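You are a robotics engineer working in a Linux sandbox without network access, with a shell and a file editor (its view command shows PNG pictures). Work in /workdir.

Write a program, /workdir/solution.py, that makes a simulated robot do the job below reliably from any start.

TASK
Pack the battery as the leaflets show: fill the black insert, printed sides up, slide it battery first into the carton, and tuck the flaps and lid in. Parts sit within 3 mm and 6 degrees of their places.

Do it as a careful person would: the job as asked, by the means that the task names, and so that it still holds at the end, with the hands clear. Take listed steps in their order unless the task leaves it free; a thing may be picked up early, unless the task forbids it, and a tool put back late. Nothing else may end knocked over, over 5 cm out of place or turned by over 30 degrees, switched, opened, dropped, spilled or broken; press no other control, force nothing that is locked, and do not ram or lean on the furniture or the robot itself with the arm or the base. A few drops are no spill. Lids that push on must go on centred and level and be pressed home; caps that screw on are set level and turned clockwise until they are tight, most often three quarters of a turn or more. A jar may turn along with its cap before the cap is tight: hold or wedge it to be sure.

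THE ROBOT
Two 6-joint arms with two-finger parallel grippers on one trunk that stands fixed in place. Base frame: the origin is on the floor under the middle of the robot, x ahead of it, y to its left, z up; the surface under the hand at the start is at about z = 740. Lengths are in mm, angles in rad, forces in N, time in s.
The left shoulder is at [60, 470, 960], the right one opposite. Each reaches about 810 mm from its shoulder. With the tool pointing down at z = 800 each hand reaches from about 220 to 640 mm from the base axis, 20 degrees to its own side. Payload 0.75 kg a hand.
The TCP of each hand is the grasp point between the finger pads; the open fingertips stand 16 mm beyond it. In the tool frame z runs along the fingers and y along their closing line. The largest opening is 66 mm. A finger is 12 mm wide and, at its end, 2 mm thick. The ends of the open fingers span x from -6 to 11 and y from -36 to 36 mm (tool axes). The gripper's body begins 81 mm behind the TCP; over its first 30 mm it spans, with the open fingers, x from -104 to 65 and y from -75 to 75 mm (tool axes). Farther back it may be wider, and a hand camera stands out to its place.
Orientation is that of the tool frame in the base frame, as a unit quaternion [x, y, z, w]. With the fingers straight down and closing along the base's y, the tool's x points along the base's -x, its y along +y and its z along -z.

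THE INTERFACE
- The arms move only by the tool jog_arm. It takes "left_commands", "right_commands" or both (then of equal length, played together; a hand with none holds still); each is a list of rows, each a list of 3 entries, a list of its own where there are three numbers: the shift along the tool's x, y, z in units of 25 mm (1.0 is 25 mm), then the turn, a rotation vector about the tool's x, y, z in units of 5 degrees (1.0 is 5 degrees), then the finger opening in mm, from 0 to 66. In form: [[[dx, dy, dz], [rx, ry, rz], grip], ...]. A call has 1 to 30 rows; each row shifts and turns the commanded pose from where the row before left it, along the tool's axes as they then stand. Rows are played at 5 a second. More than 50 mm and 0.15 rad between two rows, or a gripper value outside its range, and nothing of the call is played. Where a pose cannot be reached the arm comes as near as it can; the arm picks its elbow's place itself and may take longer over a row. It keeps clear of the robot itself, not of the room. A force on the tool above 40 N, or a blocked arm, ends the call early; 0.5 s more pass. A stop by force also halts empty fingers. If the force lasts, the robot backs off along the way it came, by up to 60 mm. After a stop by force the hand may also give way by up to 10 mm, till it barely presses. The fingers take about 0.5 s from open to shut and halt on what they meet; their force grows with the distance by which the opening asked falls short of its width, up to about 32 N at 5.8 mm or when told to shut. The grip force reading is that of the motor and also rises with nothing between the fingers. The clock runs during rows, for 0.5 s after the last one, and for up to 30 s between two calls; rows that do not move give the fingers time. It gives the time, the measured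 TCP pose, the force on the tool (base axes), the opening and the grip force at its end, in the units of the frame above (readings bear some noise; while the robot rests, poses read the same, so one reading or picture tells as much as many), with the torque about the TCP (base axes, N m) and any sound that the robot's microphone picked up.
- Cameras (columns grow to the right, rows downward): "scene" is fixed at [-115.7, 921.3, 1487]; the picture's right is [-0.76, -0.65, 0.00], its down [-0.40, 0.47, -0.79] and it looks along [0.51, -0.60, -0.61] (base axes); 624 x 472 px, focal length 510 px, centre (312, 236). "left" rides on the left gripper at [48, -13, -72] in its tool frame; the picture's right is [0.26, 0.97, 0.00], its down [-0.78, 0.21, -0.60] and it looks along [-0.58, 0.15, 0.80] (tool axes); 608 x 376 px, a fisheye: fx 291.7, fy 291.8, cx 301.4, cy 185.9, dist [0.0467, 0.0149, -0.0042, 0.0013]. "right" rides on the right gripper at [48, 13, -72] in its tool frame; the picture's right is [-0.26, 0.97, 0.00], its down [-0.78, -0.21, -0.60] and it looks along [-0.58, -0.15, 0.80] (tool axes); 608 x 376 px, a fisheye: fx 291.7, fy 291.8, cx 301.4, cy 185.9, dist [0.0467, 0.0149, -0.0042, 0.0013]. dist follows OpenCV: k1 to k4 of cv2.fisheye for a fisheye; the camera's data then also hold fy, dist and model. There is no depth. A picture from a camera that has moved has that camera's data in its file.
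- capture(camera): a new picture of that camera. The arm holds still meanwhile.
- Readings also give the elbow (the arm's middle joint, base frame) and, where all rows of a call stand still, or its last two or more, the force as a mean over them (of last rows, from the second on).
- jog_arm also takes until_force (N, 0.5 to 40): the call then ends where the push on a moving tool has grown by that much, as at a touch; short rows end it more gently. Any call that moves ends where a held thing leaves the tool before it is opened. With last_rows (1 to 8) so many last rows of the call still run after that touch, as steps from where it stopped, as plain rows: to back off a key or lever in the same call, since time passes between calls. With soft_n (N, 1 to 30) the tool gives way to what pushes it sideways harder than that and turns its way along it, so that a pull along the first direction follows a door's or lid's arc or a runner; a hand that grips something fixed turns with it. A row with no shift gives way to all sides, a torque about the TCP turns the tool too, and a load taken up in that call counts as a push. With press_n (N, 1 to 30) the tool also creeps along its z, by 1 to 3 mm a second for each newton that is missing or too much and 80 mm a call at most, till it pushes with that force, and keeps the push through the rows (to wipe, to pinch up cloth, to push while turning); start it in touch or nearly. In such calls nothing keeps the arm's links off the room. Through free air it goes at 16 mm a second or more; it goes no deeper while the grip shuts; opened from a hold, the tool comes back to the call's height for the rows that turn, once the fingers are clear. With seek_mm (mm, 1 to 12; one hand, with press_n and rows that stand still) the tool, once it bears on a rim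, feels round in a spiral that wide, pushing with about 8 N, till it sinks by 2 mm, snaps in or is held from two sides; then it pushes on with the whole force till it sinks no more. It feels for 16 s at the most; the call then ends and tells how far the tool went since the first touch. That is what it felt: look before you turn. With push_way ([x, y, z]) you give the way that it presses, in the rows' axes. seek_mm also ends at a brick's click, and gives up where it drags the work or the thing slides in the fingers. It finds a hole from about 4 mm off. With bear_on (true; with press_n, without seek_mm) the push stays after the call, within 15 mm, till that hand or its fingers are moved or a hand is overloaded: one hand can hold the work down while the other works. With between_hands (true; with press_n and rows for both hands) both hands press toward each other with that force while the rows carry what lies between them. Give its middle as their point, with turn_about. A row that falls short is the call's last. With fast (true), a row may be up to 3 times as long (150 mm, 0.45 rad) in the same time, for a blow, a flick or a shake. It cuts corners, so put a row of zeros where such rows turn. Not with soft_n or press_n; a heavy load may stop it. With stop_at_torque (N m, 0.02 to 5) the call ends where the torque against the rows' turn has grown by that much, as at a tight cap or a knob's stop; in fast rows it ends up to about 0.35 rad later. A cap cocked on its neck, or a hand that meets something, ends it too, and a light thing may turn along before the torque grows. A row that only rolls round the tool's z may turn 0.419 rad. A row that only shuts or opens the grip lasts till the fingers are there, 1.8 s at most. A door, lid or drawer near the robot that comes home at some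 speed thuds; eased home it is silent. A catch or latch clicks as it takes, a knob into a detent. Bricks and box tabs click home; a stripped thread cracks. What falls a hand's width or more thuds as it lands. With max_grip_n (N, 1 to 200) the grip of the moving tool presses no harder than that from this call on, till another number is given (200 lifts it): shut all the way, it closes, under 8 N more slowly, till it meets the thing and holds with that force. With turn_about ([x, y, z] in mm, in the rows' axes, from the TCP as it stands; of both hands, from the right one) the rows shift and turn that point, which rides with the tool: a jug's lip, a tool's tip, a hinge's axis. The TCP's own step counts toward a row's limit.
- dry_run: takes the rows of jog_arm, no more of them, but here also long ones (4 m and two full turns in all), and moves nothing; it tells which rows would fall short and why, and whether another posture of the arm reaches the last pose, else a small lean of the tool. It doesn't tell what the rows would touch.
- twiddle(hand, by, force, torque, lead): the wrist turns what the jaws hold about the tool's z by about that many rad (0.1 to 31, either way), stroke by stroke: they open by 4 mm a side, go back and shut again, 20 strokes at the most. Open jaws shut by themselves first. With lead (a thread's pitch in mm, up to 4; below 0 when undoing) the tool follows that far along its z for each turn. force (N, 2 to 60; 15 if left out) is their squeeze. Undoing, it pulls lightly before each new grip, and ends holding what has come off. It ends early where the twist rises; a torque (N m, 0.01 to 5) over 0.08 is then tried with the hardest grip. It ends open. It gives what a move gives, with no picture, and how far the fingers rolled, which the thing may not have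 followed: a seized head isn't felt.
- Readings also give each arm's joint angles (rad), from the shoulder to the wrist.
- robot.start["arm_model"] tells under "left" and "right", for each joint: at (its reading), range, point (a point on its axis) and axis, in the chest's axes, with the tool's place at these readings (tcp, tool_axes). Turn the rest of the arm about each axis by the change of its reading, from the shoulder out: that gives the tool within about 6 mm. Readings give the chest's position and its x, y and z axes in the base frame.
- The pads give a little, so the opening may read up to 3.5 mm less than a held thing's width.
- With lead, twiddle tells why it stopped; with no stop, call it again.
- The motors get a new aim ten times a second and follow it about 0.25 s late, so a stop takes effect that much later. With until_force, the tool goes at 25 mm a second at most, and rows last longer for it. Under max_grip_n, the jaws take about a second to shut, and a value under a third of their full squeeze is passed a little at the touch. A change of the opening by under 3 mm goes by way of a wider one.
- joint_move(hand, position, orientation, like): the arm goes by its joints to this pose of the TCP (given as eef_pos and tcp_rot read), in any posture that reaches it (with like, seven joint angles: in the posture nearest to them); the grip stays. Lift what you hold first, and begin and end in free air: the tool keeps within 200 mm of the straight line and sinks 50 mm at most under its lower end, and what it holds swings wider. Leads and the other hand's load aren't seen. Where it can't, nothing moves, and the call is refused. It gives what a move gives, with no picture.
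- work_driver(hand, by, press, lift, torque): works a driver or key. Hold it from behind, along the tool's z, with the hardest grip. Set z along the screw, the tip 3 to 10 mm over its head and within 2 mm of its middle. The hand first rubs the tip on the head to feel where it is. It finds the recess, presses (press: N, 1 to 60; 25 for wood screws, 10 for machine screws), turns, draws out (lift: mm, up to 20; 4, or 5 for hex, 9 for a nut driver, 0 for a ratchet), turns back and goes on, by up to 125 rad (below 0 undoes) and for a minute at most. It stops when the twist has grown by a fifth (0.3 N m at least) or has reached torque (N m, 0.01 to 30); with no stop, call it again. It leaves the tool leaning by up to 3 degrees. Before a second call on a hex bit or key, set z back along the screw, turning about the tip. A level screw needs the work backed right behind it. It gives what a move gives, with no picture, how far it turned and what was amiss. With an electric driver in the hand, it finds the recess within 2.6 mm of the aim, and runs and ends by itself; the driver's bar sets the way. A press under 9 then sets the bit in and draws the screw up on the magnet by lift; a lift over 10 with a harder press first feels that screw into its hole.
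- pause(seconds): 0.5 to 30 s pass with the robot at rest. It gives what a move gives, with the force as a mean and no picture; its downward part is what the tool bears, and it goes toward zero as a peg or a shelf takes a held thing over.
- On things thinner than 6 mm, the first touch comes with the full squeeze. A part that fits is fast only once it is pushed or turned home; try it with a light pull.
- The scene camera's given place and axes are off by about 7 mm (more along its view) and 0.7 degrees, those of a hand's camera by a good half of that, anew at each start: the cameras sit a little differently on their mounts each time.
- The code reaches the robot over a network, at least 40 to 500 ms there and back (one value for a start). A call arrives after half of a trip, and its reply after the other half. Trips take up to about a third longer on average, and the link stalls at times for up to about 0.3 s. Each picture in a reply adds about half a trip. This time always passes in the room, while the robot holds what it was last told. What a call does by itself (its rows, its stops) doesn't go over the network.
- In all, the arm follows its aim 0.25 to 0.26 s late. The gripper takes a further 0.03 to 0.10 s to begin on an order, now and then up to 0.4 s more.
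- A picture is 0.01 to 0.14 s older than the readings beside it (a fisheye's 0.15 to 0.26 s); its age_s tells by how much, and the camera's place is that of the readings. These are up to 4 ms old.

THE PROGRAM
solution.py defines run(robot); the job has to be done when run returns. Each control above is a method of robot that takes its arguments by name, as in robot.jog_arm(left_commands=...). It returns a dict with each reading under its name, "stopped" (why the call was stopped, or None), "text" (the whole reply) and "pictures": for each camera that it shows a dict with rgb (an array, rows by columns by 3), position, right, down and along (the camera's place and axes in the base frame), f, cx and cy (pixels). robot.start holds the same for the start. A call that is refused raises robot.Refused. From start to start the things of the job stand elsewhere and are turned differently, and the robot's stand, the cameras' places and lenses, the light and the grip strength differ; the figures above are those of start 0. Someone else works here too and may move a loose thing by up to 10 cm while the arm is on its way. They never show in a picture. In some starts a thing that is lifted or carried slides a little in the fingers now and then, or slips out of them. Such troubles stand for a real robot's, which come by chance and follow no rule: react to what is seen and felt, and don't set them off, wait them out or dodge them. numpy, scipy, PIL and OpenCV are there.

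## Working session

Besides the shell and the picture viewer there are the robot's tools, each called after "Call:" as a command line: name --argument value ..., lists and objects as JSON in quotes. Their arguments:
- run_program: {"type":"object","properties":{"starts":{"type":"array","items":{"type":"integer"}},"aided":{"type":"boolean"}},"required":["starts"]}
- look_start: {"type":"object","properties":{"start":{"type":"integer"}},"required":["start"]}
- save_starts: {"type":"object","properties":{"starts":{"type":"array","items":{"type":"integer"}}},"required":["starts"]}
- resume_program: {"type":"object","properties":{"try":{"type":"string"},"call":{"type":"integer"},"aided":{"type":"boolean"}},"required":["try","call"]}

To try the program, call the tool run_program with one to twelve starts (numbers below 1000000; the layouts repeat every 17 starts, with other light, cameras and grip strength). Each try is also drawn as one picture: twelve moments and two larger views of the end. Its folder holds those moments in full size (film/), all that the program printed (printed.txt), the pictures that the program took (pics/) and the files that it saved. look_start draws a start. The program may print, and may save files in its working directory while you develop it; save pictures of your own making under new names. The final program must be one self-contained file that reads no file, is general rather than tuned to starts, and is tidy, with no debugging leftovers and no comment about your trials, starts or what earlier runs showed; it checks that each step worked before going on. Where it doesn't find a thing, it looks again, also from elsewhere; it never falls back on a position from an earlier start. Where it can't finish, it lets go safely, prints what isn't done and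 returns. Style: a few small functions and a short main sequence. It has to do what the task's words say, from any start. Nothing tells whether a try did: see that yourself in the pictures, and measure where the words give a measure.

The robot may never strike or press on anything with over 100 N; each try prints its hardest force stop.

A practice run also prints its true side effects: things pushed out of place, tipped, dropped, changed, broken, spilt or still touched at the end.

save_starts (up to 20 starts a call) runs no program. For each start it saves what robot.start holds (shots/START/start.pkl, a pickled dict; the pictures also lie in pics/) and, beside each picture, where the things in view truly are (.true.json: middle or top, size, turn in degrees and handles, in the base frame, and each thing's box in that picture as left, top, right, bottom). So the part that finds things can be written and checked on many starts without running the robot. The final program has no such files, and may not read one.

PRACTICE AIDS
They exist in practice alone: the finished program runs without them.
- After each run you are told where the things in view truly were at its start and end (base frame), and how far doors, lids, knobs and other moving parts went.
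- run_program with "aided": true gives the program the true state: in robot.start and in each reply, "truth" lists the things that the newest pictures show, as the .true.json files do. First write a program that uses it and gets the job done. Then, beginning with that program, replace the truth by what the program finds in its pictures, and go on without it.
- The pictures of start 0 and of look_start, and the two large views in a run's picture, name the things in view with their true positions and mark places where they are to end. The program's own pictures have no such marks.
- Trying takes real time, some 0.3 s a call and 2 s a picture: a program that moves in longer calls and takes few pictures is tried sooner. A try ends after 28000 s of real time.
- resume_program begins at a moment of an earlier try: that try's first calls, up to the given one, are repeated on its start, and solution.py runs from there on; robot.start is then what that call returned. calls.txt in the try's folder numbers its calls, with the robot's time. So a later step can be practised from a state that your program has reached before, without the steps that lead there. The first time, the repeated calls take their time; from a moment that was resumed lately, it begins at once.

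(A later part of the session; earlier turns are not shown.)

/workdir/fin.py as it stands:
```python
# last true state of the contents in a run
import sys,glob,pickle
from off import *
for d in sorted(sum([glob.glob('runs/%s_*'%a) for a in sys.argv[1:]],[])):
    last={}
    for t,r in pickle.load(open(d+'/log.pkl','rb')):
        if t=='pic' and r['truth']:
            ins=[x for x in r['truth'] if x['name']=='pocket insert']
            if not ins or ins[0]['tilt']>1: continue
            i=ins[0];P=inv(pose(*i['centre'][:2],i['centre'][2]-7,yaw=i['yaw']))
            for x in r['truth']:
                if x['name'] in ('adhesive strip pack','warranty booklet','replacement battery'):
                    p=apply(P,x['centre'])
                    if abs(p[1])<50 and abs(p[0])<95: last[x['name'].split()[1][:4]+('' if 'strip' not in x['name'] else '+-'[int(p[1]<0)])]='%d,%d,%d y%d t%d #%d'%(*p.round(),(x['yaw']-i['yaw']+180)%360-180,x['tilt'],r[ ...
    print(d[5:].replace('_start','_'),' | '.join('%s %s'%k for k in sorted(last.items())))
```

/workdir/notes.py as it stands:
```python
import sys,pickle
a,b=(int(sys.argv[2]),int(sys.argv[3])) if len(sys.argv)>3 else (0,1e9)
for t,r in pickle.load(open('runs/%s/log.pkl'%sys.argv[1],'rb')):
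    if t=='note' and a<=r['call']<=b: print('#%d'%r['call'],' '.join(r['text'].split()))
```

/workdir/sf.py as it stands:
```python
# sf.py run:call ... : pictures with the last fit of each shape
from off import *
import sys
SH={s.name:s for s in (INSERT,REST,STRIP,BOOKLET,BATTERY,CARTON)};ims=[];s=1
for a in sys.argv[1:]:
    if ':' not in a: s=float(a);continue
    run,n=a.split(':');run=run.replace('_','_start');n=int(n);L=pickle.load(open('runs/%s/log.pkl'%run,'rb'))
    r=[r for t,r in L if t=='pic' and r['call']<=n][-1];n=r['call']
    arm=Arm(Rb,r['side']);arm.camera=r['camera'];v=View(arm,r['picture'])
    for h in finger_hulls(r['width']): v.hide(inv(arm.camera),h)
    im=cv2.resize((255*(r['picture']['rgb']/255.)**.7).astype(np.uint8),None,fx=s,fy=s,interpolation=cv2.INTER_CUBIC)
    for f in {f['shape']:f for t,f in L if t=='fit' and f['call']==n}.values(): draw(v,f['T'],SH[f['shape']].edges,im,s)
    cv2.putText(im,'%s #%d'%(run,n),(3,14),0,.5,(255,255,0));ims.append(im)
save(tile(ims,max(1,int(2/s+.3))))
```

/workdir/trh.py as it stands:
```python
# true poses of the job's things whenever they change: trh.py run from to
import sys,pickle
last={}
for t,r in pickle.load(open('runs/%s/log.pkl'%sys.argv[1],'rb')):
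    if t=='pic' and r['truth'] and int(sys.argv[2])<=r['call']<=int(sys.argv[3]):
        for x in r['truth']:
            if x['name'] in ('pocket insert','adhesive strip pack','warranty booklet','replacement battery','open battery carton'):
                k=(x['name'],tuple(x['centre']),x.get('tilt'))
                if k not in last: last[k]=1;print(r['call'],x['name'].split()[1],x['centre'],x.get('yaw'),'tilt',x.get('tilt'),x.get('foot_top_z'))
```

```bash
cd /workdir && python3 fin.py 062; cat multi.py; cat dev/r4.py; python3 notes.py 062_start42 | cut -c1-170 | tail -40
```

```text
062_42 batt -40,0,9 y0 t0 #274 | book 50,1,8 y1 t0 #274 | stri+ 49,18,5 y0 t0 #274 | stri- 49,-17,5 y0 t0 #274
062_43 batt -40,0,9 y0 t0 #326 | book 50,1,8 y0 t0 #326 | stri+ 50,18,5 y0 t0 #326 | stri- 49,-16,5 y0 t0 #326
062_44 batt -40,1,9 y0 t0 #422 | book 49,1,8 y0 t0 #422 | stri+ 50,18,5 y0 t0 #422 | stri- 51,-18,5 y0 t0 #422
062_45 stri+ 49,21,7 y1 t7 #532
062_46 batt -39,0,9 y0 t0 #584 | book 50,-1,8 y0 t0 #584 | stri+ 50,16,5 y0 t0 #584 | stri- 51,-18,5 y0 t0 #584
062_47 batt -41,0,9 y0 t0 #418 | book 50,1,8 y0 t0 #418 | stri+ 49,18,5 y1 t0 #418 | stri- 50,-16,5 y1 t0 #418
062_48 batt -39,0,9 y0 t0 #398 | book 51,-1,8 y0 t0 #398 | stri+ 50,17,5 y0 t0 #398 | stri- 51,-17,5 y0 t0 #398
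062_49 batt -40,0,9 y0 t0 #423 | book 50,1,8 y0 t0 #423 | stri+ 51,18,5 y0 t0 #423 | stri- 51,-17,5 y-1 t0 #423
# multi.py main.py run:checkpoint ... -> solution.py that picks the checkpoint by the robot's time
import sys,glob,pickle
s=''.join(open(f).read() for f in sorted(glob.glob('src/*.py')))+open('dev/dbg.py').read();R={}
for a in sys.argv[2:]:
    run,name=a.split(':');run=run.replace('_','_start')
    c=[r for t,r in pickle.load(open('runs/%s/log.pkl'%run,'rb')) if t=='check' and r['name']==name][-1]
    t={int(l.split()[0]):float(l.split()[1]) for l in open('runs/%s/calls.txt'%run) if l[0].isdigit()}[c['call']]
    R[t]=(c['call'],c['blob']);print(run,c['call'],t)
s+='RESUMES = %r\n_restore = restore\ndef restore(robot):\n    global RESUME\n    RESUME = RESUMES[min(RESUMES, key=lambda t: abs(t - robot.start["time"]))]\n    return _restore(robot)\n'%R
s+=open('dev/'+sys.argv[1]).read()
open('solution.py','w').write(s.rstrip()+'\n');compile(s,'solution.py','exec')
# fill the insert from a checkpoint, then stop
class Stop(Exception): pass
def bring_to_mouth(cell): raise Stop()
def run(robot):
    cell, = restore(robot)
    _rub = Cell.rub
    def rub(self, *a):
        v = _rub(self, *a); contents(robot, 'rubbed'); return v
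    Cell.rub = rub
    try: persist(cell, load_carton, 9)
    except Stop: print('filled')
    except Trouble as t: print('Not done', t)
    contents(robot, 'end')
run = guarded(run)
#465 fingers (0,) w 0.0 [0.11 0.55 0.21] F 23.1
#469 fingers (66,) w 66.2 [0. 0. 0.] F 0.0
#473 fingers (66,) w 66.2 [-0. 0.01 0.86] F 0.2
#473 PRINT Trying again: the booklet had to be dragged
#474 track l insert True 1.00 194/194 [-0.84 0.41 0.33 0.03 0.01 0.22]
#474 track l parts rest True 0.84 86/100 [-0.13 -0.59 -0.38 0.05 0.12 -0.46]
#474 track l booklet True 1.00 164/164 [-0.01 -0.01 0.04 0.13 0.15 0.03]
#474 track l booklet True 1.00 164/164 [-0. 0. 0. 0. -0.01 0. ]
#474 ADOPT booklet True [349.4 187.83 755.5 4.29 10.72 -87.79] -> [349.39 187.83 755.54 4.43 10.86 -87.75] astray
#474 track l insert True 1.00 194/194 [ 0.04 0.06 0.12 0.01 -0.15 0.22]
#474 misfit booklet False [-5.59 -1.15 2.23 6.03 10.03 -0.54] 0.65 106/164
#476 track l booklet True 0.99 163/164 [ 0.29 -0.48 0.21 -0.08 -0.06 -0.08]
#477 fingers (0,) w 0.0 [ 0.12 -0.08 0.56] F 23.3
#481 fingers (66,) w 66.2 [ 0.59 0.58 -0. ] F 0.0
#485 fingers (66,) w 66.2 [0.43 0.8 0.42] F 0.1
#485 PRINT Trying again: the booklet had to be dragged
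#486 track l insert True 1.00 181/181 [ 0.42 0.55 -0.54 0.18 0.01 0.38]
#486 track l parts rest True 0.85 88/101 [-0.89 -0.48 -0.43 0.02 0.09 -0.4 ]
#486 track l booklet True 1.00 164/164 [-0.02 -0.01 0.07 0.21 0.31 0.02]
#486 track l booklet True 1.00 164/164 [-0. -0. 0.01 0. 0.01 0. ]
#486 ADOPT booklet True [349.56 186.06 754.92 3.63 9.98 -87.87] -> [349.55 186.07 754.99 3.84 10.29 -87.83] astray
#486 track l insert True 1.00 181/181 [ 0.36 0.1 -0.22 0.13 -0.04 0.25]
#486 misfit booklet False [-3.61 -0.74 0.95 0.39 11.76 0.61] 0.55 95/164
#488 track l booklet True 0.96 148/152 [ 0.6 -0.11 1.4 0.35 -0.09 -0.21]
#489 fingers (0,) w 0.0 [-0.48 0.59 -0.36] F 25.6
#493 fingers (66,) w 66.4 [0. 0. 0.] F 0.0
#497 fingers (66,) w 66.4 [-0.65 0.89 0.68] F 0.1
#497 PRINT Trying again: the booklet had to be dragged
#498 track l insert True 1.00 194/194 [-0.9 -0.36 -0.33 -0.02 0.04 0.32]
#498 track l parts rest True 0.85 77/90 [-0.14 -0.87 -0.31 0.01 0.05 -0.51]
#498 track l booklet True 1.00 164/164 [-0. 0. 0.01 0.01 0.01 0. ]
#498 track l booklet True 1.00 164/164 [ 0. -0. -0. 0.02 -0. 0. ]
#498 ADOPT booklet True [349.47 188.22 755.44 4.31 10.93 -87.69] -> [349.47 188.22 755.44 4.32 10.94 -87.69] astray
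#498 track l insert True 1.00 194/194 [ 0.07 0.09 0.06 0.08 -0.1 0.31]
#498 misfit booklet False [ 0.11 -0.26 1.09 2.93 6.69 2.36] 0.56 106/164
#500 track l booklet True 0.98 156/159 [ 0.17 0.17 0.5 0.14 -0.12 -0.07]
#501 fingers (0,) w 0.0 [ 0.11 -0.21 -0.38] F 25.9
#505 fingers (66,) w 66.0 [-0.24 0.24 -0.34] F 0.1
#509 fingers (66,) w 66.0 [-0.24 0.33 0.14] F 0.1
#509 PRINT Not done: load carton (the booklet had to be dragged)
```

```bash
cd /workdir && python3 notes.py 062_start42 | grep -E "PRINT|CHECK|check" | cut -c1-170 | head -40; python3 trh.py 062_start42 274 345 | cut -c1-220 | head -50
```

```text
#36 PRINT Trying again: DROP insert at [317. 111. 788.]
#60 PRINT Trying again: DROP strip pack at [487. 67. 780.]
#166 PRINT Trying again: the arm was stopped: stopped in row 14 (left hand): the held thing left the tool; the commanded pose is now the measured one
#243 PRINT Trying again: DROP insert at [317. 117. 785.]
#281 PRINT Trying again: the arm was stopped: stopped in row 21 (left hand): the held thing left the tool; the commanded pose is now the measured one
#297 PRINT Trying again: the booklet had to be dragged
#303 PRINT Trying again: the booklet is out of reach
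#317 PRINT Trying again: the booklet had to be dragged
#329 PRINT Trying again: the booklet had to be dragged
#341 PRINT Trying again: the booklet had to be dragged
#353 PRINT Trying again: the booklet had to be dragged
#365 PRINT Trying again: the booklet had to be dragged
#377 PRINT Trying again: the booklet had to be dragged
#389 PRINT Trying again: the booklet had to be dragged
#401 PRINT Trying again: the booklet had to be dragged
#413 PRINT Trying again: the booklet had to be dragged
#425 PRINT Trying again: the booklet had to be dragged
#437 PRINT Trying again: the booklet had to be dragged
#449 PRINT Trying again: the booklet had to be dragged
#461 PRINT Trying again: the booklet had to be dragged
#473 PRINT Trying again: the booklet had to be dragged
#485 PRINT Trying again: the booklet had to be dragged
#497 PRINT Trying again: the booklet had to be dragged
#509 PRINT Not done: load carton (the booklet had to be dragged)
274 insert [311.0, 131.0, 753.0] -87.0 tilt 0 [746.0, 759.0]
274 battery [309.0, 171.0, 755.0] -87.0 tilt 0 [753.0, 757.0]
274 booklet [315.0, 81.0, 754.0] -86.0 tilt 0 [753.0, 756.0]
274 strip [297.0, 81.0, 751.0] -87.0 tilt 0 [750.0, 752.0]
274 strip [332.0, 83.0, 751.0] -87.0 tilt 0 [750.0, 752.0]
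274 battery [370.0, 490.0, 780.0] 180.0 tilt 0 [770.0, 790.0]
282 insert [347.0, 215.0, 750.0] -90.0 tilt 4 [740.0, 760.0]
282 battery [347.0, 272.0, 757.0] -91.0 tilt 7 [749.0, 764.0]
282 booklet [346.0, 176.0, 757.0] -89.0 tilt 11 [748.0, 766.0]
282 strip [329.0, 169.0, 749.0] -91.0 tilt 6 [745.0, 752.0]
282 strip [364.0, 174.0, 755.0] -90.0 tilt 13 [748.0, 761.0]
294 insert [346.0, 214.0, 750.0] -90.0 tilt 4 [740.0, 760.0]
294 battery [345.0, 270.0, 757.0] -90.0 tilt 7 [749.0, 764.0]
294 booklet [346.0, 176.0, 756.0] -89.0 tilt 9 [748.0, 764.0]
294 strip [329.0, 167.0, 749.0] -90.0 tilt 6 [745.0, 752.0]
294 strip [364.0, 164.0, 750.0] -90.0 tilt 4 [748.0, 751.0]
314 insert [345.0, 213.0, 750.0] -89.0 tilt 4 [740.0, 760.0]
314 battery [343.0, 269.0, 757.0] -89.0 tilt 6 [749.0, 764.0]
314 booklet [345.0, 178.0, 756.0] -88.0 tilt 9 [748.0, 764.0]
314 strip [328.0, 165.0, 749.0] -89.0 tilt 6 [745.0, 752.0]
314 strip [363.0, 163.0, 750.0] -89.0 tilt 4 [748.0, 751.0]
326 booklet [345.0, 180.0, 756.0] -88.0 tilt 10 [748.0, 765.0]
326 strip [328.0, 166.0, 749.0] -89.0 tilt 6 [745.0, 752.0]
326 strip [363.0, 164.0, 750.0] -89.0 tilt 4 [748.0, 751.0]
338 insert [345.0, 214.0, 750.0] -89.0 tilt 4 [740.0, 760.0]
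338 battery [343.0, 270.0, 757.0] -89.0 tilt 6 [749.0, 764.0]
338 booklet [345.0, 186.0, 757.0] -88.0 tilt 11 [748.0, 766.0]
338 strip [329.0, 166.0, 749.0] -89.0 tilt 6 [745.0, 752.0]
```

```bash
cd /workdir && ls runs/062_start42/pics | awk -F_ '$1>=274 && $1<=330' | grep png | tr '\n' ' '; python3 sf.py 062_42:282 062_42:294 062_42:338 062_42:498
```

```text
281_left.png 282_left.png 283_left.png 286_left.png 295_left.png 297_left.png 299_left.png 302_left.png 305_left.png 314_left.png 323_left.png 324_left.png 325_left.png 327_left.png 
```

View /workdir/v/a.png

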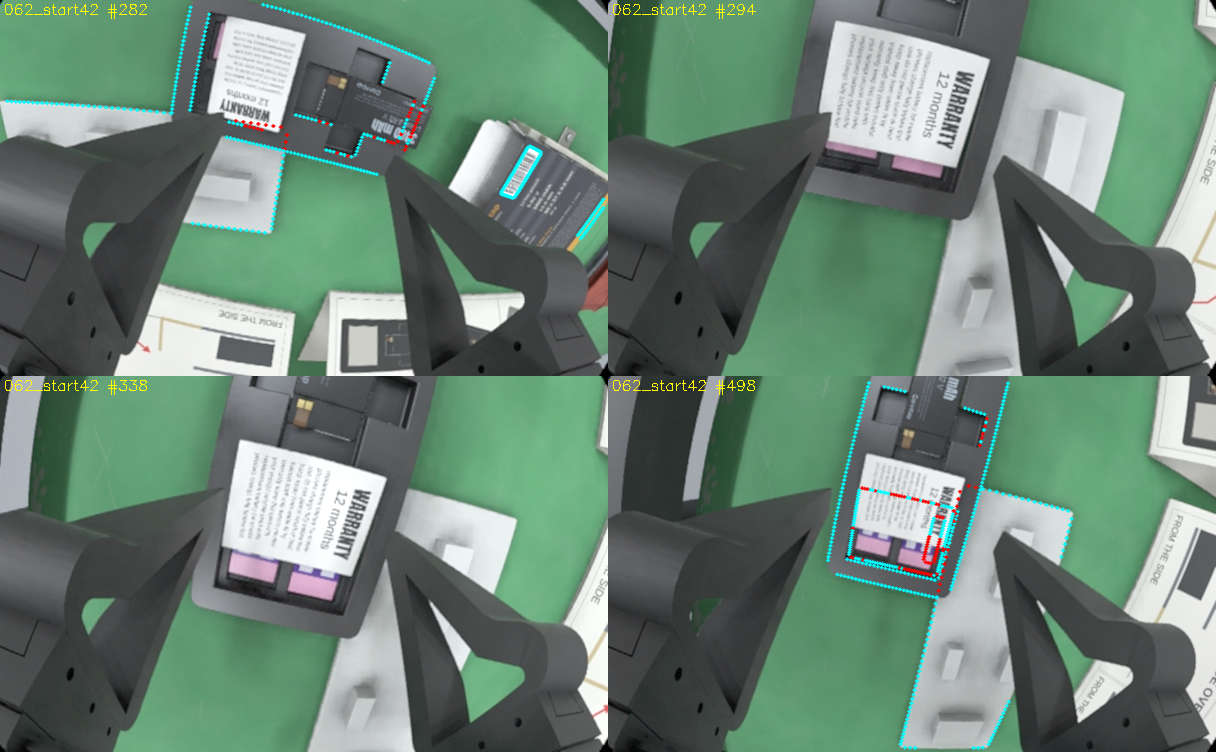

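```bash
cd /workdir && python3 build.py final && wc solution.py && head -30 solution.py && cat build.py && cat dev/z1.py
```

```text
 1235  8087 63061 solution.py
"""Packs a phone battery: fills the insert, slides it into the carton and shuts the carton.

Poses are 4x4 matrices in mm; their angles are in degrees, the joints' in rad. A hand's frame
lies midway between its fingertips, with z up along the fingers, y along their closing line
and the camera on the -x side. A thing's frame lies in the middle of its underside.
"""
import itertools
from collections import namedtuple
from contextlib import suppress

import cv2
import numpy as np
from numpy.linalg import inv, norm
from scipy.signal import fftconvolve
from scipy.spatial.transform import Rotation


class Trouble(Exception):
    """A step that could not be done."""


# ---------------------------------------------------------------- poses

def pose(x=0, y=0, z=0, roll=0, pitch=0, yaw=0):
    T = np.eye(4)
    T[:3, :3] = Rotation.from_euler("xyz", [roll, pitch, yaw], degrees=True).as_matrix()
    T[:3, 3] = x, y, z
    return T


# build.py main.py [run checkpoint]  -> solution.py with hooks;  build.py final -> clean program
import sys,glob,pickle
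s=''.join(open(f).read() for f in sorted(glob.glob('src/*.py')))
if sys.argv[1]!='final':
    s+=open('dev/dbg.py').read()
    if len(sys.argv)>2:
        c=[r for t,r in pickle.load(open('runs/%s/log.pkl'%sys.argv[2],'rb')) if t=='check' and r['name']==sys.argv[3]][-1]
        s+='RESUME = (%d, "%s")\n'%(c['call'],c['blob']);print('resume at call',c['call'])
    s+=open('dev/'+sys.argv[1]).read()
open('solution.py','w').write(s.rstrip()+'\n');compile(s,'solution.py','exec')
_run = run
def run(robot):
    _run(robot)
    if robot.start.get('truth'):
        try: contents(robot, 'END')
        except Exception as e: _print('no end truth', e)
run = guarded(run)
```

Call:
run_program --starts '[50,51,52,53,54,55,56,57,58,59]' --aided false

```text
start 50: the program ran to its end; ended at 471 s after 254 calls; force stops 0; side effects: none; picture: runs/063_start50/film.png
truly, at the start (base frame, mm): pocket insert middle [281.0, 132.0, 747.0], turned -71.0 degrees; replacement battery middle [488.0, 283.0, 762.0], turned -85.0 degrees; warranty booklet middle [506.0, 94.0, 761.0], turned -85.0 degrees; adhesive strip pack middle [468.0, 181.0, 761.0], turned -85.0 degrees; adhesive strip pack middle [528.0, 186.0, 761.0], turned -85.0 degrees; open battery carton middle [370.0, 540.0, 780.0], turned 180.0 degrees; dust flap middle [426.0, 432.0, 781.0], turned to 105.0 degrees (shut 0.0, open 150.0); carton lid middle [370.0, 431.0, 769.0], turned to 100.0 degrees (shut 0.0, open 175.0); tuck tongue middle [370.0, 416.0, 768.0], turned to 80.0 degrees (shut -20.0, open 90.0); dust flap middle [314.0, 432.0, 781.0], turned to 105.0 degrees (shut 0.0, open 150.0); leaflet middle [645.0, 576.0, 873.0], turned -87.0 degrees; parts rest middle [497.0, 194.0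, 750.0], turned -85.0 degrees; white cell nest middle [525.0, -238.0, 746.0], turned -90.0 degrees
truly, at the end (base frame, mm): open battery carton middle [370.0, 540.0, 780.0], turned 180.0 degrees; tuck tongue middle [370.0, 443.0, 788.0], turned to -7.5 degrees (shut -20.0, open 90.0); carton lid middle [370.0, 438.0, 780.0], turned to 11.7 degrees (shut 0.0, open 175.0); yellow cell nest middle [525.0, -408.0, 746.0], turned -90.0 degrees; blue cell nest middle [525.0, -323.0, 746.0], turned -90.0 degrees; white cell nest middle [525.0, -238.0, 746.0], turned -90.0 degrees; parts rest middle [497.0, 194.0, 750.0], turned -85.0 degrees; leaflet middle [645.0, 576.0, 873.0], turned -87.0 degrees; long sample battery middle [675.0, -403.0, 762.0], turned 0.0 degrees; short sample battery middle [675.0, -325.0, 762.0], turned 0.0 degrees; cell rest middle [675.0, -325.0, 750.0], turned -90.0 degrees
truly, parts that move: dust flap turns from 0 (shut) to 150 (open) degrees: 105 at the start, -0 to 105 on the way, 5.8 at the end; carton lid turns from 0 (shut) to 175 (open) degrees: 100 at the start, -0 to 100.2 on the way, 11.7 at the end; tuck tongue turns from -20 (shut) to 90 (open) degrees: 80 at the start, -25 to 80.1 on the way, -7.5 at the end; dust flap turns from 0 (shut) to 150 (open) degrees: 105 at the start, -0 to 105 on the way, 5.8 at the end; dust flap turns from 0 (shut) to 150 (open) degrees: 105 at the start, 105 to 105 on the way, 105 at the end
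The battery is packed.

start 51: the program ran to its end; ended at 478 s after 276 calls; force stops 0; side effects: none; picture: runs/063_start51/film.png
truly, at the start (base frame, mm): pocket insert middle [276.0, 124.0, 747.0], turned 93.0 degrees; replacement battery middle [418.0, 294.0, 762.0], turned -81.0 degrees; warranty booklet middle [446.0, 106.0, 761.0], turned -81.0 degrees; adhesive strip pack middle [403.0, 191.0, 761.0], turned -81.0 degrees; adhesive strip pack middle [462.0, 200.0, 761.0], turned -81.0 degrees; open battery carton middle [370.0, 490.0, 780.0], turned 180.0 degrees; dust flap middle [313.0, 383.0, 781.0], turned to 105.0 degrees (shut 0.0, open 150.0); carton lid middle [369.0, 381.0, 769.0], turned to 100.0 degrees (shut 0.0, open 175.0); tuck tongue middle [369.0, 366.0, 768.0], turned to 80.0 degrees (shut -20.0, open 90.0); parts rest middle [431.0, 205.0, 750.0], turned -81.0 degrees; leaflet middle [670.0, 57.0, 873.0], turned -90.0 degrees; white cell nest middle [525.0, -288.0, 746.0], turned -90.0 degrees
truly, at the end (base frame, mm): open battery carton middle [370.0, 490.0, 780.0], turned 180.0 degrees; tuck tongue middle [370.0, 394.0, 788.0], turned to -7.3 degrees (shut -20.0, open 90.0); carton lid middle [370.0, 388.0, 780.0], turned to 11.4 degrees (shut 0.0, open 175.0); yellow cell nest middle [525.0, -458.0, 746.0], turned -90.0 degrees; blue cell nest middle [525.0, -373.0, 746.0], turned -90.0 degrees; white cell nest middle [525.0, -288.0, 746.0], turned -90.0 degrees; parts rest middle [431.0, 205.0, 750.0], turned -81.0 degrees; long sample battery middle [675.0, -453.0, 762.0], turned 0.0 degrees; short sample battery middle [675.0, -375.0, 762.0], turned 0.0 degrees; cell rest middle [675.0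, -375.0, 750.0], turned -90.0 degrees; slim sample battery middle [675.0, -297.0, 762.0], turned 0.0 degrees; leaflet middle [723.0, 527.0, 873.0], turned -95.0 degrees
truly, parts that move: dust flap turns from 0 (shut) to 150 (open) degrees: 105 at the start, 5.7 to 105 on the way, 5.7 at the end; carton lid turns from 0 (shut) to 175 (open) degrees: 100 at the start, -0 to 100.4 on the way, 11.4 at the end; tuck tongue turns from -20 (shut) to 90 (open) degrees: 80 at the start, -25 to 80.1 on the way, -7.3 at the end; dust flap turns from 0 (shut) to 150 (open) degrees: 105 at the start, 105 to 105 on the way, 105 at the end; dust flap turns from 0 (shut) to 150 (open) degrees: 105 at the start, 105 to 105 on the way, 105 at the end; dust flap turns from 0 (shut) to 150 (open) degrees: 105 at the start, 105 to 105 on the way, 105 at the end; dust flap turns from 0 (shut) to 150 (open) degrees: 105 at the start, 105 to 105 on the way, 105 at the end; dust flap turns from 0 (shut) to 150 (open) degrees: 105 at the start, -0 to 105 on the way, 5.7 at the end
The battery is packed.

start 52: the program ran to its end; ended at 565 s after 270 calls; force stops 0; side effects: none; picture: runs/063_start52/film.png
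truly, at the start (base frame, mm): pocket insert middle [335.0, 31.0, 747.0], turned -99.0 degrees; replacement battery middle [479.0, 58.0, 762.0], turned -88.0 degrees; warranty booklet middle [487.0, -132.0, 761.0], turned -88.0 degrees; adhesive strip pack middle [453.0, -43.0, 761.0], turned -88.0 degrees; open battery carton middle [370.0, 340.0, 780.0], turned 180.0 degrees; tuck tongue middle [370.0, 216.0, 768.0], turned to 80.0 degrees (shut -20.0, open 90.0); parts rest middle [483.0, -32.0, 750.0], turned -88.0 degrees; carton lid middle [370.0, 231.0, 769.0], turned to 100.0 degrees (shut 0.0, open 175.0); dust flap middle [426.0, 232.0, 781.0], turned to 105.0 degrees (shut 0.0, open 150.0); leaflet middle [675.0, -81.0, 873.0], turned -88.0 degrees; white cell nest middle [525.0, -438.0, 746.0], turned -90.0 degrees; blue cell nest middle [525.0, -523.0, 746.0], turned -90.0 degrees; slim sample battery middle [675.0, -447.0, 762.0], turned 0.0 degrees
truly, at the end (base frame, mm): open battery carton middle [369.0, 340.0, 780.0], turned 180.0 degrees; tuck tongue middle [369.0, 244.0, 788.0], turned to -7.2 degrees (shut -20.0, open 90.0); carton lid middle [369.0, 238.0, 780.0], turned to 11.3 degrees (shut 0.0, open 175.0); white cell nest middle [525.0, -438.0, 746.0], turned -90.0 degrees; blue cell nest middle [525.0, -523.0, 746.0], turned -90.0 degrees; yellow cell nest middle [525.0, -608.0, 746.0], turned -90.0 degrees; slim sample battery middle [675.0, -447.0, 762.0], turned 0.0 degrees; short sample battery middle [675.0, -525.0, 762.0], turned 0.0 degrees; cell rest middle [675.0, -525.0, 750.0], turned -90.0 degrees; leaflet middle [736.0, 385.0, 873.0], turned -91.0 degrees; folded red t-shirt middle [420.0, 798.0, 769.0], turned -89.0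 degrees; long sample battery middle [675.0, -603.0, 762.0], turned 0.0 degrees
truly, parts that move: tuck tongue turns from -20 (shut) to 90 (open) degrees: 80 at the start, -25 to 80.1 on the way, -7.2 at the end; carton lid turns from 0 (shut) to 175 (open) degrees: 100 at the start, -0 to 100.3 on the way, 11.3 at the end; dust flap turns from 0 (shut) to 150 (open) degrees: 105 at the start, 105 to 105 on the way, 105 at the end; dust flap turns from 0 (shut) to 150 (open) degrees: 105 at the start, 105 to 105 on the way, 105 at the end; dust flap turns from 0 (shut) to 150 (open) degrees: 105 at the start, -0 to 105 on the way, 5.6 at the end; dust flap turns from 0 (shut) to 150 (open) degrees: 105 at the start, -0 to 105 on the way, 5.6 at the end; dust flap turns from 0 (shut) to 150 (open) degrees: 105 at the start, 105 to 105 on the way, 105 at the end; dust flap turns from 0 (shut) to 150 (open) degrees: 105 at the start, 105 to 105 on the way, 105 at the end
Trying again: the arm was stopped: stopped in row 14 (left hand): the held thing left the tool; the commanded pose is now the measured one
The battery is packed.

start 53: the program ran to its end; ended at 503 s after 259 calls; force stops 0; side effects: none; picture: runs/063_start53/film.png
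truly, at the start (base frame, mm): pocket insert middle [345.0, -54.0, 747.0], turned 83.0 degrees; replacement battery middle [489.0, 77.0, 762.0], turned -93.0 degrees; warranty booklet middle [480.0, -113.0, 761.0], turned -93.0 degrees; adhesive strip pack middle [454.0, -22.0, 761.0], turned -93.0 degrees; adhesive strip pack middle [514.0, -25.0, 761.0], turned -93.0 degrees; open battery carton middle [370.0, 440.0, 780.0], turned 180.0 degrees; parts rest middle [485.0, -13.0, 750.0], turned -93.0 degrees; tuck tongue middle [370.0, 316.0, 768.0], turned to 80.0 degrees (shut -20.0, open 90.0); dust flap middle [314.0, 332.0, 781.0], turned to 105.0 degrees (shut 0.0, open 150.0); carton lid middle [370.0, 331.0, 769.0], turned to 100.0 degrees (shut 0.0, open 175.0); dust flap middle [426.0, 332.0, 781.0], turned to 105.0 degrees (shut 0.0, open 150.0); white cell nest middle [525.0, -338.0, 746.0], turned -90.0 degrees; leaflet middle [721.0, 26.0, 873.0], turned -90.0 degrees; blue cell nest middle [525.0, -423.0, 746.0], turned -90.0 degrees
truly, at the end (base frame, mm): open battery carton middle [369.0, 440.0, 780.0], turned 180.0 degrees; tuck tongue middle [369.0, 343.0, 788.0], turned to -7.6 degrees (shut -20.0, open 90.0); carton lid middle [369.0, 338.0, 780.0], turned to 11.8 degrees (shut 0.0, open 175.0); leaflet middle [603.0, 482.0, 873.0], turned -97.0 degrees; blue cell nest middle [525.0, -423.0, 746.0], turned -90.0 degrees; yellow cell nest middle [525.0, -508.0, 746.0], turned -90.0 degrees; white cell nest middle [525.0, -338.0, 746.0], turned -90.0 degrees; short sample battery middle [675.0, -425.0, 762.0], turned 0.0 degrees; long sample battery middle [675.0, -503.0, 762.0], turned 0.0 degrees; slim sample battery middle [675.0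, -347.0, 762.0], turned 0.0 degrees; cell rest middle [675.0, -425.0, 750.0], turned -90.0 degrees
truly, parts that move: tuck tongue turns from -20 (shut) to 90 (open) degrees: 80 at the start, -25 to 80 on the way, -7.6 at the end; dust flap turns from 0 (shut) to 150 (open) degrees: 105 at the start, -0 to 105 on the way, 5.8 at the end; carton lid turns from 0 (shut) to 175 (open) degrees: 100 at the start, -0 to 100.2 on the way, 11.8 at the end; dust flap turns from 0 (shut) to 150 (open) degrees: 105 at the start, 105 to 105 on the way, 105 at the end; dust flap turns from 0 (shut) to 150 (open) degrees: 105 at the start, 5.8 to 105 on the way, 5.8 at the end; dust flap turns from 0 (shut) to 150 (open) degrees: 105 at the start, 105 to 105 on the way, 105 at the end; dust flap turns from 0 (shut) to 150 (open) degrees: 105 at the start, 5.8 to 105 on the way, 5.8 at the end; dust flap turns from 0 (shut) to 150 (open) degrees: 105 at the start, 105 to 105 on the way, 105 at the end
The battery is packed.

start 54: the program ran to its end; ended at 561 s after 313 calls; force stops 0; side effects: none; picture: runs/063_start54/film.png
truly, at the start (base frame, mm): pocket insert middle [255.0, 59.0, 747.0], turned -95.0 degrees; replacement battery middle [392.0, 47.0, 762.0], turned -79.0 degrees; warranty booklet middle [430.0, -139.0, 761.0], turned -79.0 degrees; adhesive strip pack middle [383.0, -57.0, 761.0], turned -79.0 degrees; adhesive strip pack middle [441.0, -45.0, 761.0], turned -79.0 degrees; open battery carton middle [320.0, 340.0, 780.0], turned 180.0 degrees; dust flap middle [376.0, 232.0, 781.0], turned to 105.0 degrees (shut 0.0, open 150.0); tuck tongue middle [320.0, 216.0, 768.0], turned to 80.0 degrees (shut -20.0, open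 90.0); carton lid middle [320.0, 231.0, 769.0], turned to 100.0 degrees (shut 0.0, open 175.0); parts rest middle [410.0, -41.0, 750.0], turned -79.0 degrees; leaflet middle [672.0, -74.0, 873.0], turned -90.0 degrees; white cell nest middle [475.0, -438.0, 746.0], turned -90.0 degrees; slim sample battery middle [625.0, -447.0, 762.0], turned 0.0 degrees; leaflet middle [655.0, 375.0, 873.0], turned -82.0 degrees; blue cell nest middle [475.0, -523.0, 746.0], turned -90.0 degrees
truly, at the end (base frame, mm): open battery carton middle [320.0, 340.0, 780.0], turned 180.0 degrees; tuck tongue middle [320.0, 243.0, 788.0], turned to -7.7 degrees (shut -20.0, open 90.0); white cell nest middle [475.0, -438.0, 746.0], turned -90.0 degrees; carton lid middle [320.0, 238.0, 780.0], turned to 12.0 degrees (shut 0.0, open 175.0); blue cell nest middle [475.0, -523.0, 746.0], turned -90.0 degrees; yellow cell nest middle [475.0, -608.0, 746.0], turned -90.0 degrees; leaflet middle [655.0, 375.0, 873.0], turned -82.0 degrees; slim sample battery middle [625.0, -447.0, 762.0], turned 0.0 degrees; short sample battery middle [625.0, -525.0, 762.0], turned 0.0 degrees; cell rest middle [625.0, -525.0, 750.0], turned -90.0 degrees; long sample battery middle [625.0, -603.0, 762.0], turned 0.0 degrees; folded red t-shirt middle [370.0, 798.0, 769.0], turned -89.0 degrees; folded grey t-shirt middle [366.0, 788.0, 749.0], turned -91.0 degrees
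truly, parts that move: dust flap turns from 0 (shut) to 150 (open) degrees: 105 at the start, 1.7 to 105 on the way, 5.9 at the end; tuck tongue turns from -20 (shut) to 90 (open) degrees: 80 at the start, -25 to 80 on the way, -7.7 at the end; carton lid turns from 0 (shut) to 175 (open) degrees: 100 at the start, -0 to 101 on the way, 12 at the end; dust flap turns from 0 (shut) to 150 (open) degrees: 105 at the start, 43 to 105 on the way, 43.8 at the end; dust flap turns from 0 (shut) to 150 (open) degrees: 105 at the start, -0 to 105 on the way, 42.8 at the end; dust flap turns from 0 (shut) to 150 (open) degrees: 105 at the start, 105 to 105 on the way, 105 at the end; dust flap turns from 0 (shut) to 150 (open) degrees: 105 at the start, 105 to 105 on the way, 105 at the end; dust flap turns from 0 (shut) to 150 (open) degrees: 105 at the start, 105 to 105 on the way, 105 at the end
Trying again: the arm was stopped: stopped in row 12 (right hand): the held thing left the tool; the commanded pose is now the measured one
The battery is packed.

start 55: the program ran to its end; ended at 500 s after 245 calls; force stops 0; side effects: none; picture: runs/063_start55/film.png
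truly, at the start (base frame, mm): pocket insert middle [242.0, 241.0, 747.0], turned -99.0 degrees; replacement battery middle [450.0, 200.0, 762.0], turned -91.0 degrees; warranty booklet middle [447.0, 10.0, 761.0], turned -91.0 degrees; adhesive strip pack middle [419.0, 101.0, 761.0], turned -91.0 degrees; adhesive strip pack middle [479.0, 100.0, 761.0], turned -91.0 degrees; open battery carton middle [320.0, 490.0, 780.0], turned 180.0 degrees; dust flap middle [376.0, 382.0, 781.0], turned to 105.0 degrees (shut 0.0, open 150.0); parts rest middle [449.0, 110.0, 750.0], turned -91.0 degrees; carton lid middle [320.0, 381.0, 769.0], turned to 100.0 degrees (shut 0.0, open 175.0); tuck tongue middle [320.0, 366.0, 768.0], turned to 80.0 degrees (shut -20.0, open 90.0); dust flap middle [264.0, 382.0, 781.0], turned to 105.0 degrees (shut 0.0, open 150.0); leaflet middle [673.0, 528.0, 873.0], turned -101.0 degrees; white cell nest middle [475.0, -288.0, 746.0], turned -90.0 degrees; leaflet middle [675.0, 70.0, 873.0], turned -90.0 degrees
truly, at the end (base frame, mm): open battery carton middle [320.0, 490.0, 780.0], turned -180.0 degrees; tuck tongue middle [320.0, 394.0, 788.0], turned to -7.3 degrees (shut -20.0, open 90.0); carton lid middle [320.0, 388.0, 780.0], turned to 11.4 degrees (shut 0.0, open 175.0); yellow cell nest middle [475.0, -458.0, 746.0], turned -90.0 degrees; blue cell nest middle [475.0, -373.0, 746.0], turned -90.0 degrees; white cell nest middle [475.0, -288.0, 746.0], turned -90.0 degrees; long sample battery middle [625.0, -453.0, 762.0], turned 0.0 degrees; short sample battery middle [625.0, -375.0, 762.0], turned 0.0 degrees; cell rest middle [625.0, -375.0, 750.0], turned -90.0 degrees; leaflet middle [673.0, 528.0, 873.0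], turned -101.0 degrees; slim sample battery middle [625.0, -297.0, 762.0], turned 0.0 degrees; parts rest middle [449.0, 110.0, 750.0], turned -91.0 degrees
truly, parts that move: dust flap turns from 0 (shut) to 150 (open) degrees: 105 at the start, 1.7 to 105 on the way, 5.6 at the end; carton lid turns from 0 (shut) to 175 (open) degrees: 100 at the start, -0 to 100.2 on the way, 11.4 at the end; tuck tongue turns from -20 (shut) to 90 (open) degrees: 80 at the start, -25 to 80.1 on the way, -7.3 at the end; dust flap turns from 0 (shut) to 150 (open) degrees: 105 at the start, -0 to 105 on the way, 5.6 at the end; dust flap turns from 0 (shut) to 150 (open) degrees: 105 at the start, 105 to 105 on the way, 105 at the end; dust flap turns from 0 (shut) to 150 (open) degrees: 105 at the start, 105 to 105 on the way, 105 at the end; dust flap turns from 0 (shut) to 150 (open) degrees: 105 at the start, 105 to 105 on the way, 105 at the end; dust flap turns from 0 (shut) to 150 (open) degrees: 105 at the start, -0 to 105 on the way, 42.9 at the end
The battery is packed.

start 56: the program ran to its end; ended at 410 s after 228 calls; force stops 0; side effects: none; picture: runs/063_start56/film.png
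truly, at the start (base frame, mm): pocket insert middle [331.0, 127.0, 747.0], turned -102.0 degrees; replacement battery middle [490.0, 247.0, 762.0], turned -91.0 degrees; warranty booklet middle [486.0, 57.0, 761.0], turned -91.0 degrees; adhesive strip pack middle [458.0, 148.0, 761.0], turned -91.0 degrees; adhesive strip pack middle [518.0, 146.0, 761.0], turned -91.0 degrees; open battery carton middle [420.0, 440.0, 780.0], turned 180.0 degrees; carton lid middle [420.0, 331.0, 769.0], turned to 100.0 degrees (shut 0.0, open 175.0); dust flap middle [476.0, 332.0, 781.0], turned to 105.0 degrees (shut 0.0, open 150.0); tuck tongue middle [420.0, 316.0, 768.0], turned to 80.0 degrees (shut -20.0, open 90.0); parts rest middle [488.0, 157.0, 750.0], turned -91.0 degrees; leaflet middle [728.0, 488.0, 873.0], turned -88.0 degrees
truly, at the end (base frame, mm): open battery carton middle [419.0, 440.0, 780.0], turned 180.0 degrees; tuck tongue middle [419.0, 343.0, 788.0], turned to -7.6 degrees (shut -20.0, open 90.0); carton lid middle [419.0, 338.0, 780.0], turned to 11.7 degrees (shut 0.0, open 175.0); blue cell nest middle [575.0, -423.0, 746.0], turned -90.0 degrees; yellow cell nest middle [575.0, -508.0, 746.0], turned -90.0 degrees; white cell nest middle [575.0, -338.0, 746.0], turned -90.0 degrees; parts rest middle [488.0, 157.0, 750.0], turned -91.0 degrees; leaflet middle [728.0, 488.0, 873.0], turned -88.0 degrees
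truly, parts that move: carton lid turns from 0 (shut) to 175 (open) degrees: 100 at the start, -0 to 100.2 on the way, 11.7 at the end; dust flap turns from 0 (shut) to 150 (open) degrees: 105 at the start, 105 to 105 on the way, 105 at the end; tuck tongue turns from -20 (shut) to 90 (open) degrees: 80 at the start, -25 to 80 on the way, -7.6 at the end; dust flap turns from 0 (shut) to 150 (open) degrees: 105 at the start, 105 to 105 on the way, 105 at the end; dust flap turns from 0 (shut) to 150 (open) degrees: 105 at the start, 105 to 105 on the way, 105 at the end; dust flap turns from 0 (shut) to 150 (open) degrees: 105 at the start, -0 to 105 on the way, 5.8 at the end; dust flap turns from 0 (shut) to 150 (open) degrees: 105 at the start, -0 to 105 on the way, 5.8 at the end
The battery is packed.

start 57: the program ran to its end; ended at 538 s after 253 calls; force stops 0; side effects: none; picture: runs/063_start57/film.png
truly, at the start (base frame, mm): pocket insert middle [270.0, 175.0, 747.0], turned -78.0 degrees; replacement battery middle [421.0, 94.0, 762.0], turned -87.0 degrees; warranty booklet middle [429.0, -96.0, 761.0], turned -87.0 degrees; adhesive strip pack middle [395.0, -7.0, 761.0], turned -87.0 degrees; adhesive strip pack middle [455.0, -4.0, 761.0], turned -87.0 degrees; open battery carton middle [320.0, 390.0, 780.0], turned 180.0 degrees; dust flap middle [376.0, 282.0, 781.0], turned to 105.0 degrees (shut 0.0, open 150.0); carton lid middle [320.0, 281.0, 769.0], turned to 100.0 degrees (shut 0.0, open 175.0); tuck tongue middle [320.0, 266.0, 768.0], turned to 80.0 degrees (shut -20.0, open 90.0); dust flap middle [264.0, 282.0, 781.0], turned to 105.0 degrees (shut 0.0, open 150.0); leaflet middle [633.0, 426.0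, 873.0], turned -89.0 degrees; parts rest middle [425.0, 4.0, 750.0], turned -87.0 degrees; leaflet middle [615.0, -36.0, 873.0], turned -95.0 degrees
truly, at the end (base frame, mm): open battery carton middle [320.0, 390.0, 780.0], turned 180.0 degrees; tuck tongue middle [320.0, 294.0, 788.0], turned to -7.4 degrees (shut -20.0, open 90.0); carton lid middle [320.0, 288.0, 780.0], turned to 11.6 degrees (shut 0.0, open 175.0); white cell nest middle [475.0, -388.0, 746.0], turned -90.0 degrees; blue cell nest middle [475.0, -473.0, 746.0], turned -90.0 degrees; yellow cell nest middle [475.0, -558.0, 746.0], turned -90.0 degrees; leaflet middle [633.0, 426.0, 873.0], turned -89.0 degrees; slim sample battery middle [625.0, -397.0, 762.0], turned 0.0 degrees; short sample battery middle [625.0, -475.0, 762.0], turned 0.0 degrees; cell rest middle [625.0, -475.0, 750.0], turned -90.0 degrees; long sample battery middle [625.0, -553.0, 762.0], turned 0.0 degrees
truly, parts that move: dust flap turns from 0 (shut) to 150 (open) degrees: 105 at the start, 105 to 105 on the way, 105 at the end; carton lid turns from 0 (shut) to 175 (open) degrees: 100 at the start, -0 to 100.5 on the way, 11.6 at the end; tuck tongue turns from -20 (shut) to 90 (open) degrees: 80 at the start, -25 to 80 on the way, -7.4 at the end; dust flap turns from 0 (shut) to 150 (open) degrees: 105 at the start, -0 to 105 on the way, 5.7 at the end; dust flap turns from 0 (shut) to 150 (open) degrees: 105 at the start, 5.7 to 105 on the way, 5.7 at the end; dust flap turns from 0 (shut) to 150 (open) degrees: 105 at the start, 105 to 105 on the way, 105 at the end; dust flap turns from 0 (shut) to 150 (open) degrees: 105 at the start, 105 to 105 on the way, 105 at the end; dust flap turns from 0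 (shut) to 150 (open) degrees: 105 at the start, 1.7 to 105 on the way, 5.7 at the end
The battery is packed.

start 58: the program ran to its end; ended at 578 s after 271 calls; force stops 0; side effects: none; picture: runs/063_start58/film.png
truly, at the start (base frame, mm): pocket insert middle [237.0, 213.0, 747.0], turned -111.0 degrees; replacement battery middle [449.0, 154.0, 762.0], turned -88.0 degrees; warranty booklet middle [457.0, -35.0, 761.0], turned -88.0 degrees; adhesive strip pack middle [423.0, 53.0, 761.0], turned -88.0 degrees; adhesive strip pack middle [483.0, 56.0, 761.0], turned -88.0 degrees; open battery carton middle [320.0, 490.0, 780.0], turned 180.0 degrees; leaflet middle [549.0, 523.0, 873.0], turned -97.0 degrees; carton lid middle [320.0, 381.0, 769.0], turned to 100.0 degrees (shut 0.0, open 175.0); tuck tongue middle [320.0, 366.0, 768.0], turned to 80.0 degrees (shut -20.0, open 90.0); parts rest middle [452.0, 65.0, 750.0], turned -88.0 degrees; dust flap middle [264.0, 382.0, 781.0], turned to 105.0 degrees (shut 0.0, open 150.0); leaflet middle [656.0, 64.0, 873.0], turned -86.0 degrees; white cell nest middle [475.0, -288.0, 746.0], turned -90.0 degrees; blue cell nest middle [475.0, -373.0, 746.0], turned -90.0 degrees; slim sample battery middle [625.0, -297.0, 762.0], turned 0.0 degrees
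truly, at the end (base frame, mm): open battery carton middle [320.0, 490.0, 780.0], turned 180.0 degrees; tuck tongue middle [320.0, 394.0, 788.0], turned to -7.4 degrees (shut -20.0, open 90.0); carton lid middle [320.0, 388.0, 780.0], turned to 11.6 degrees (shut 0.0, open 175.0); leaflet middle [549.0, 523.0, 873.0], turned -97.0 degrees; yellow cell nest middle [475.0, -458.0, 746.0], turned -90.0 degrees; blue cell nest middle [475.0, -373.0, 746.0], turned -90.0 degrees; white cell nest middle [475.0, -288.0, 746.0], turned -90.0 degrees; long sample battery middle [625.0, -453.0, 762.0], turned 0.0 degrees; short sample battery middle [625.0, -375.0, 762.0], turned 0.0 degrees; cell rest middle [625.0, -375.0, 750.0], turned -90.0 degrees; slim sample battery middle [625.0, -297.0, 762.0], turned 0.0 degrees
truly, parts that move: carton lid turns from 0 (shut) to 175 (open) degrees: 100 at the start, -0 to 100.3 on the way, 11.6 at the end; tuck tongue turns from -20 (shut) to 90 (open) degrees: 80 at the start, -25 to 80 on the way, -7.4 at the end; dust flap turns from 0 (shut) to 150 (open) degrees: 105 at the start, 5.7 to 105 on the way, 5.7 at the end; dust flap turns from 0 (shut) to 150 (open) degrees: 105 at the start, -0 to 105 on the way, 5.7 at the end; dust flap turns from 0 (shut) to 150 (open) degrees: 105 at the start, 1.7 to 105 on the way, 5.7 at the end; dust flap turns from 0 (shut) to 150 (open) degrees: 105 at the start, -0 to 105 on the way, 43.5 at the end; dust flap turns from 0 (shut) to 150 (open) degrees: 105 at the start, 105 to 105 on the way, 105 at the end
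The battery is packed.

start 59: the program ran to its end; ended at 515 s after 273 calls; force stops 0; side effects: none; picture: runs/063_start59/film.png
truly, at the start (base frame, mm): pocket insert middle [302.0, 167.0, 747.0], turned -88.0 degrees; replacement battery middle [444.0, 164.0, 762.0], turned -84.0 degrees; warranty booklet middle [463.0, -25.0, 761.0], turned -84.0 degrees; adhesive strip pack middle [424.0, 61.0, 761.0], turned -84.0 degrees; adhesive strip pack middle [484.0, 68.0, 761.0], turned -84.0 degrees; open battery carton middle [370.0, 490.0, 780.0], turned 180.0 degrees; tuck tongue middle [370.0, 366.0, 768.0], turned to 80.0 degrees (shut -20.0, open 90.0); carton lid middle [370.0, 381.0, 769.0], turned to 100.0 degrees (shut 0.0, open 175.0); dust flap middle [426.0, 382.0, 781.0], turned to 105.0 degrees (shut 0.0, open 150.0); parts rest middle [453.0, 74.0, 750.0], turned -84.0 degrees; white cell nest middle [525.0, -288.0, 746.0], turned -90.0 degrees; leaflet middle [646.0, 530.0, 873.0], turned -86.0 degrees; leaflet middle [704.0, 69.0, 873.0], turned -93.0 degrees; blue cell nest middle [525.0, -373.0, 746.0], turned -90.0 degrees
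truly, at the end (base frame, mm): open battery carton middle [369.0, 490.0, 780.0], turned 180.0 degrees; tuck tongue middle [369.0, 394.0, 788.0], turned to -7.2 degrees (shut -20.0, open 90.0); carton lid middle [369.0, 388.0, 780.0], turned to 11.3 degrees (shut 0.0, open 175.0); yellow cell nest middle [525.0, -458.0, 746.0], turned -90.0 degrees; blue cell nest middle [525.0, -373.0, 746.0], turned -90.0 degrees; white cell nest middle [525.0, -288.0, 746.0], turned -90.0 degrees; leaflet middle [646.0, 530.0, 873.0], turned -86.0 degrees; long sample battery middle [675.0, -453.0, 762.0], turned 0.0 degrees; short sample battery middle [675.0, -375.0, 762.0], turned 0.0 degrees; cell rest middle [675.0, -375.0, 750.0], turned -90.0 degrees; slim sample battery middle [675.0, -297.0, 762.0], turned 0.0 degrees
truly, parts that move: tuck tongue turns from -20 (shut) to 90 (open) degrees: 80 at the start, -25 to 80 on the way, -7.2 at the end; carton lid turns from 0 (shut) to 175 (open) degrees: 100 at the start, -0 to 100.2 on the way, 11.3 at the end; dust flap turns from 0 (shut) to 150 (open) degrees: 105 at the start, 5.6 to 105 on the way, 5.6 at the end; dust flap turns from 0 (shut) to 150 (open) degrees: 105 at the start, 105 to 105 on the way, 105 at the end; dust flap turns from 0 (shut) to 150 (open) degrees: 105 at the start, 105 to 105 on the way, 105 at the end; dust flap turns from 0 (shut) to 150 (open) degrees: 105 at the start, 105 to 105 on the way, 105 at the end; dust flap turns from 0 (shut) to 150 (open) degrees: 105 at the start, 105 to 105 on the way, 105 at the end; dust flap turns from 0 (shut) to 150 (open) degrees: 105 at the start, -0 to 105 on the way, 5.6 at the end
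The battery is packed.
```

```bash
cd /workdir && cp solution.py final_063.py && ls runs/063_start54 runs/063_start54/film && ls runs/063_start54/pics | grep png | tail -22 | tr '\n' ' '; tail -5 runs/063_start54/calls.txt
```

```text
runs/063_start54:
calls.txt
film
film.png
pics
printed.txt
solution.py

runs/063_start54/film:
00_0s.png
01_37s.png
02_60s.png
03_93s.png
04_119s.png
05_152s.png
06_190s.png
07_243s.png
08_304s.png
09_377s.png
10_472s.png
11_561s.png
209_left.png 227_left.png 229_left.png 231_left.png 259_left.png 261_left.png 263_left.png 266_left.png 269_left.png 277_left.png 281_left.png 283_left.png 285_left.png 305_left.png 308_left.png 310_left.png 320_left.png 333_left.png 339_left.png 344_left.png 347_left.png 354_left.png 309 544.5 s jog_arm
310 547.5 s jog_arm
311 553.9 s jog_arm
312 554.0 s capture
313 560.7 s jog_arm
```

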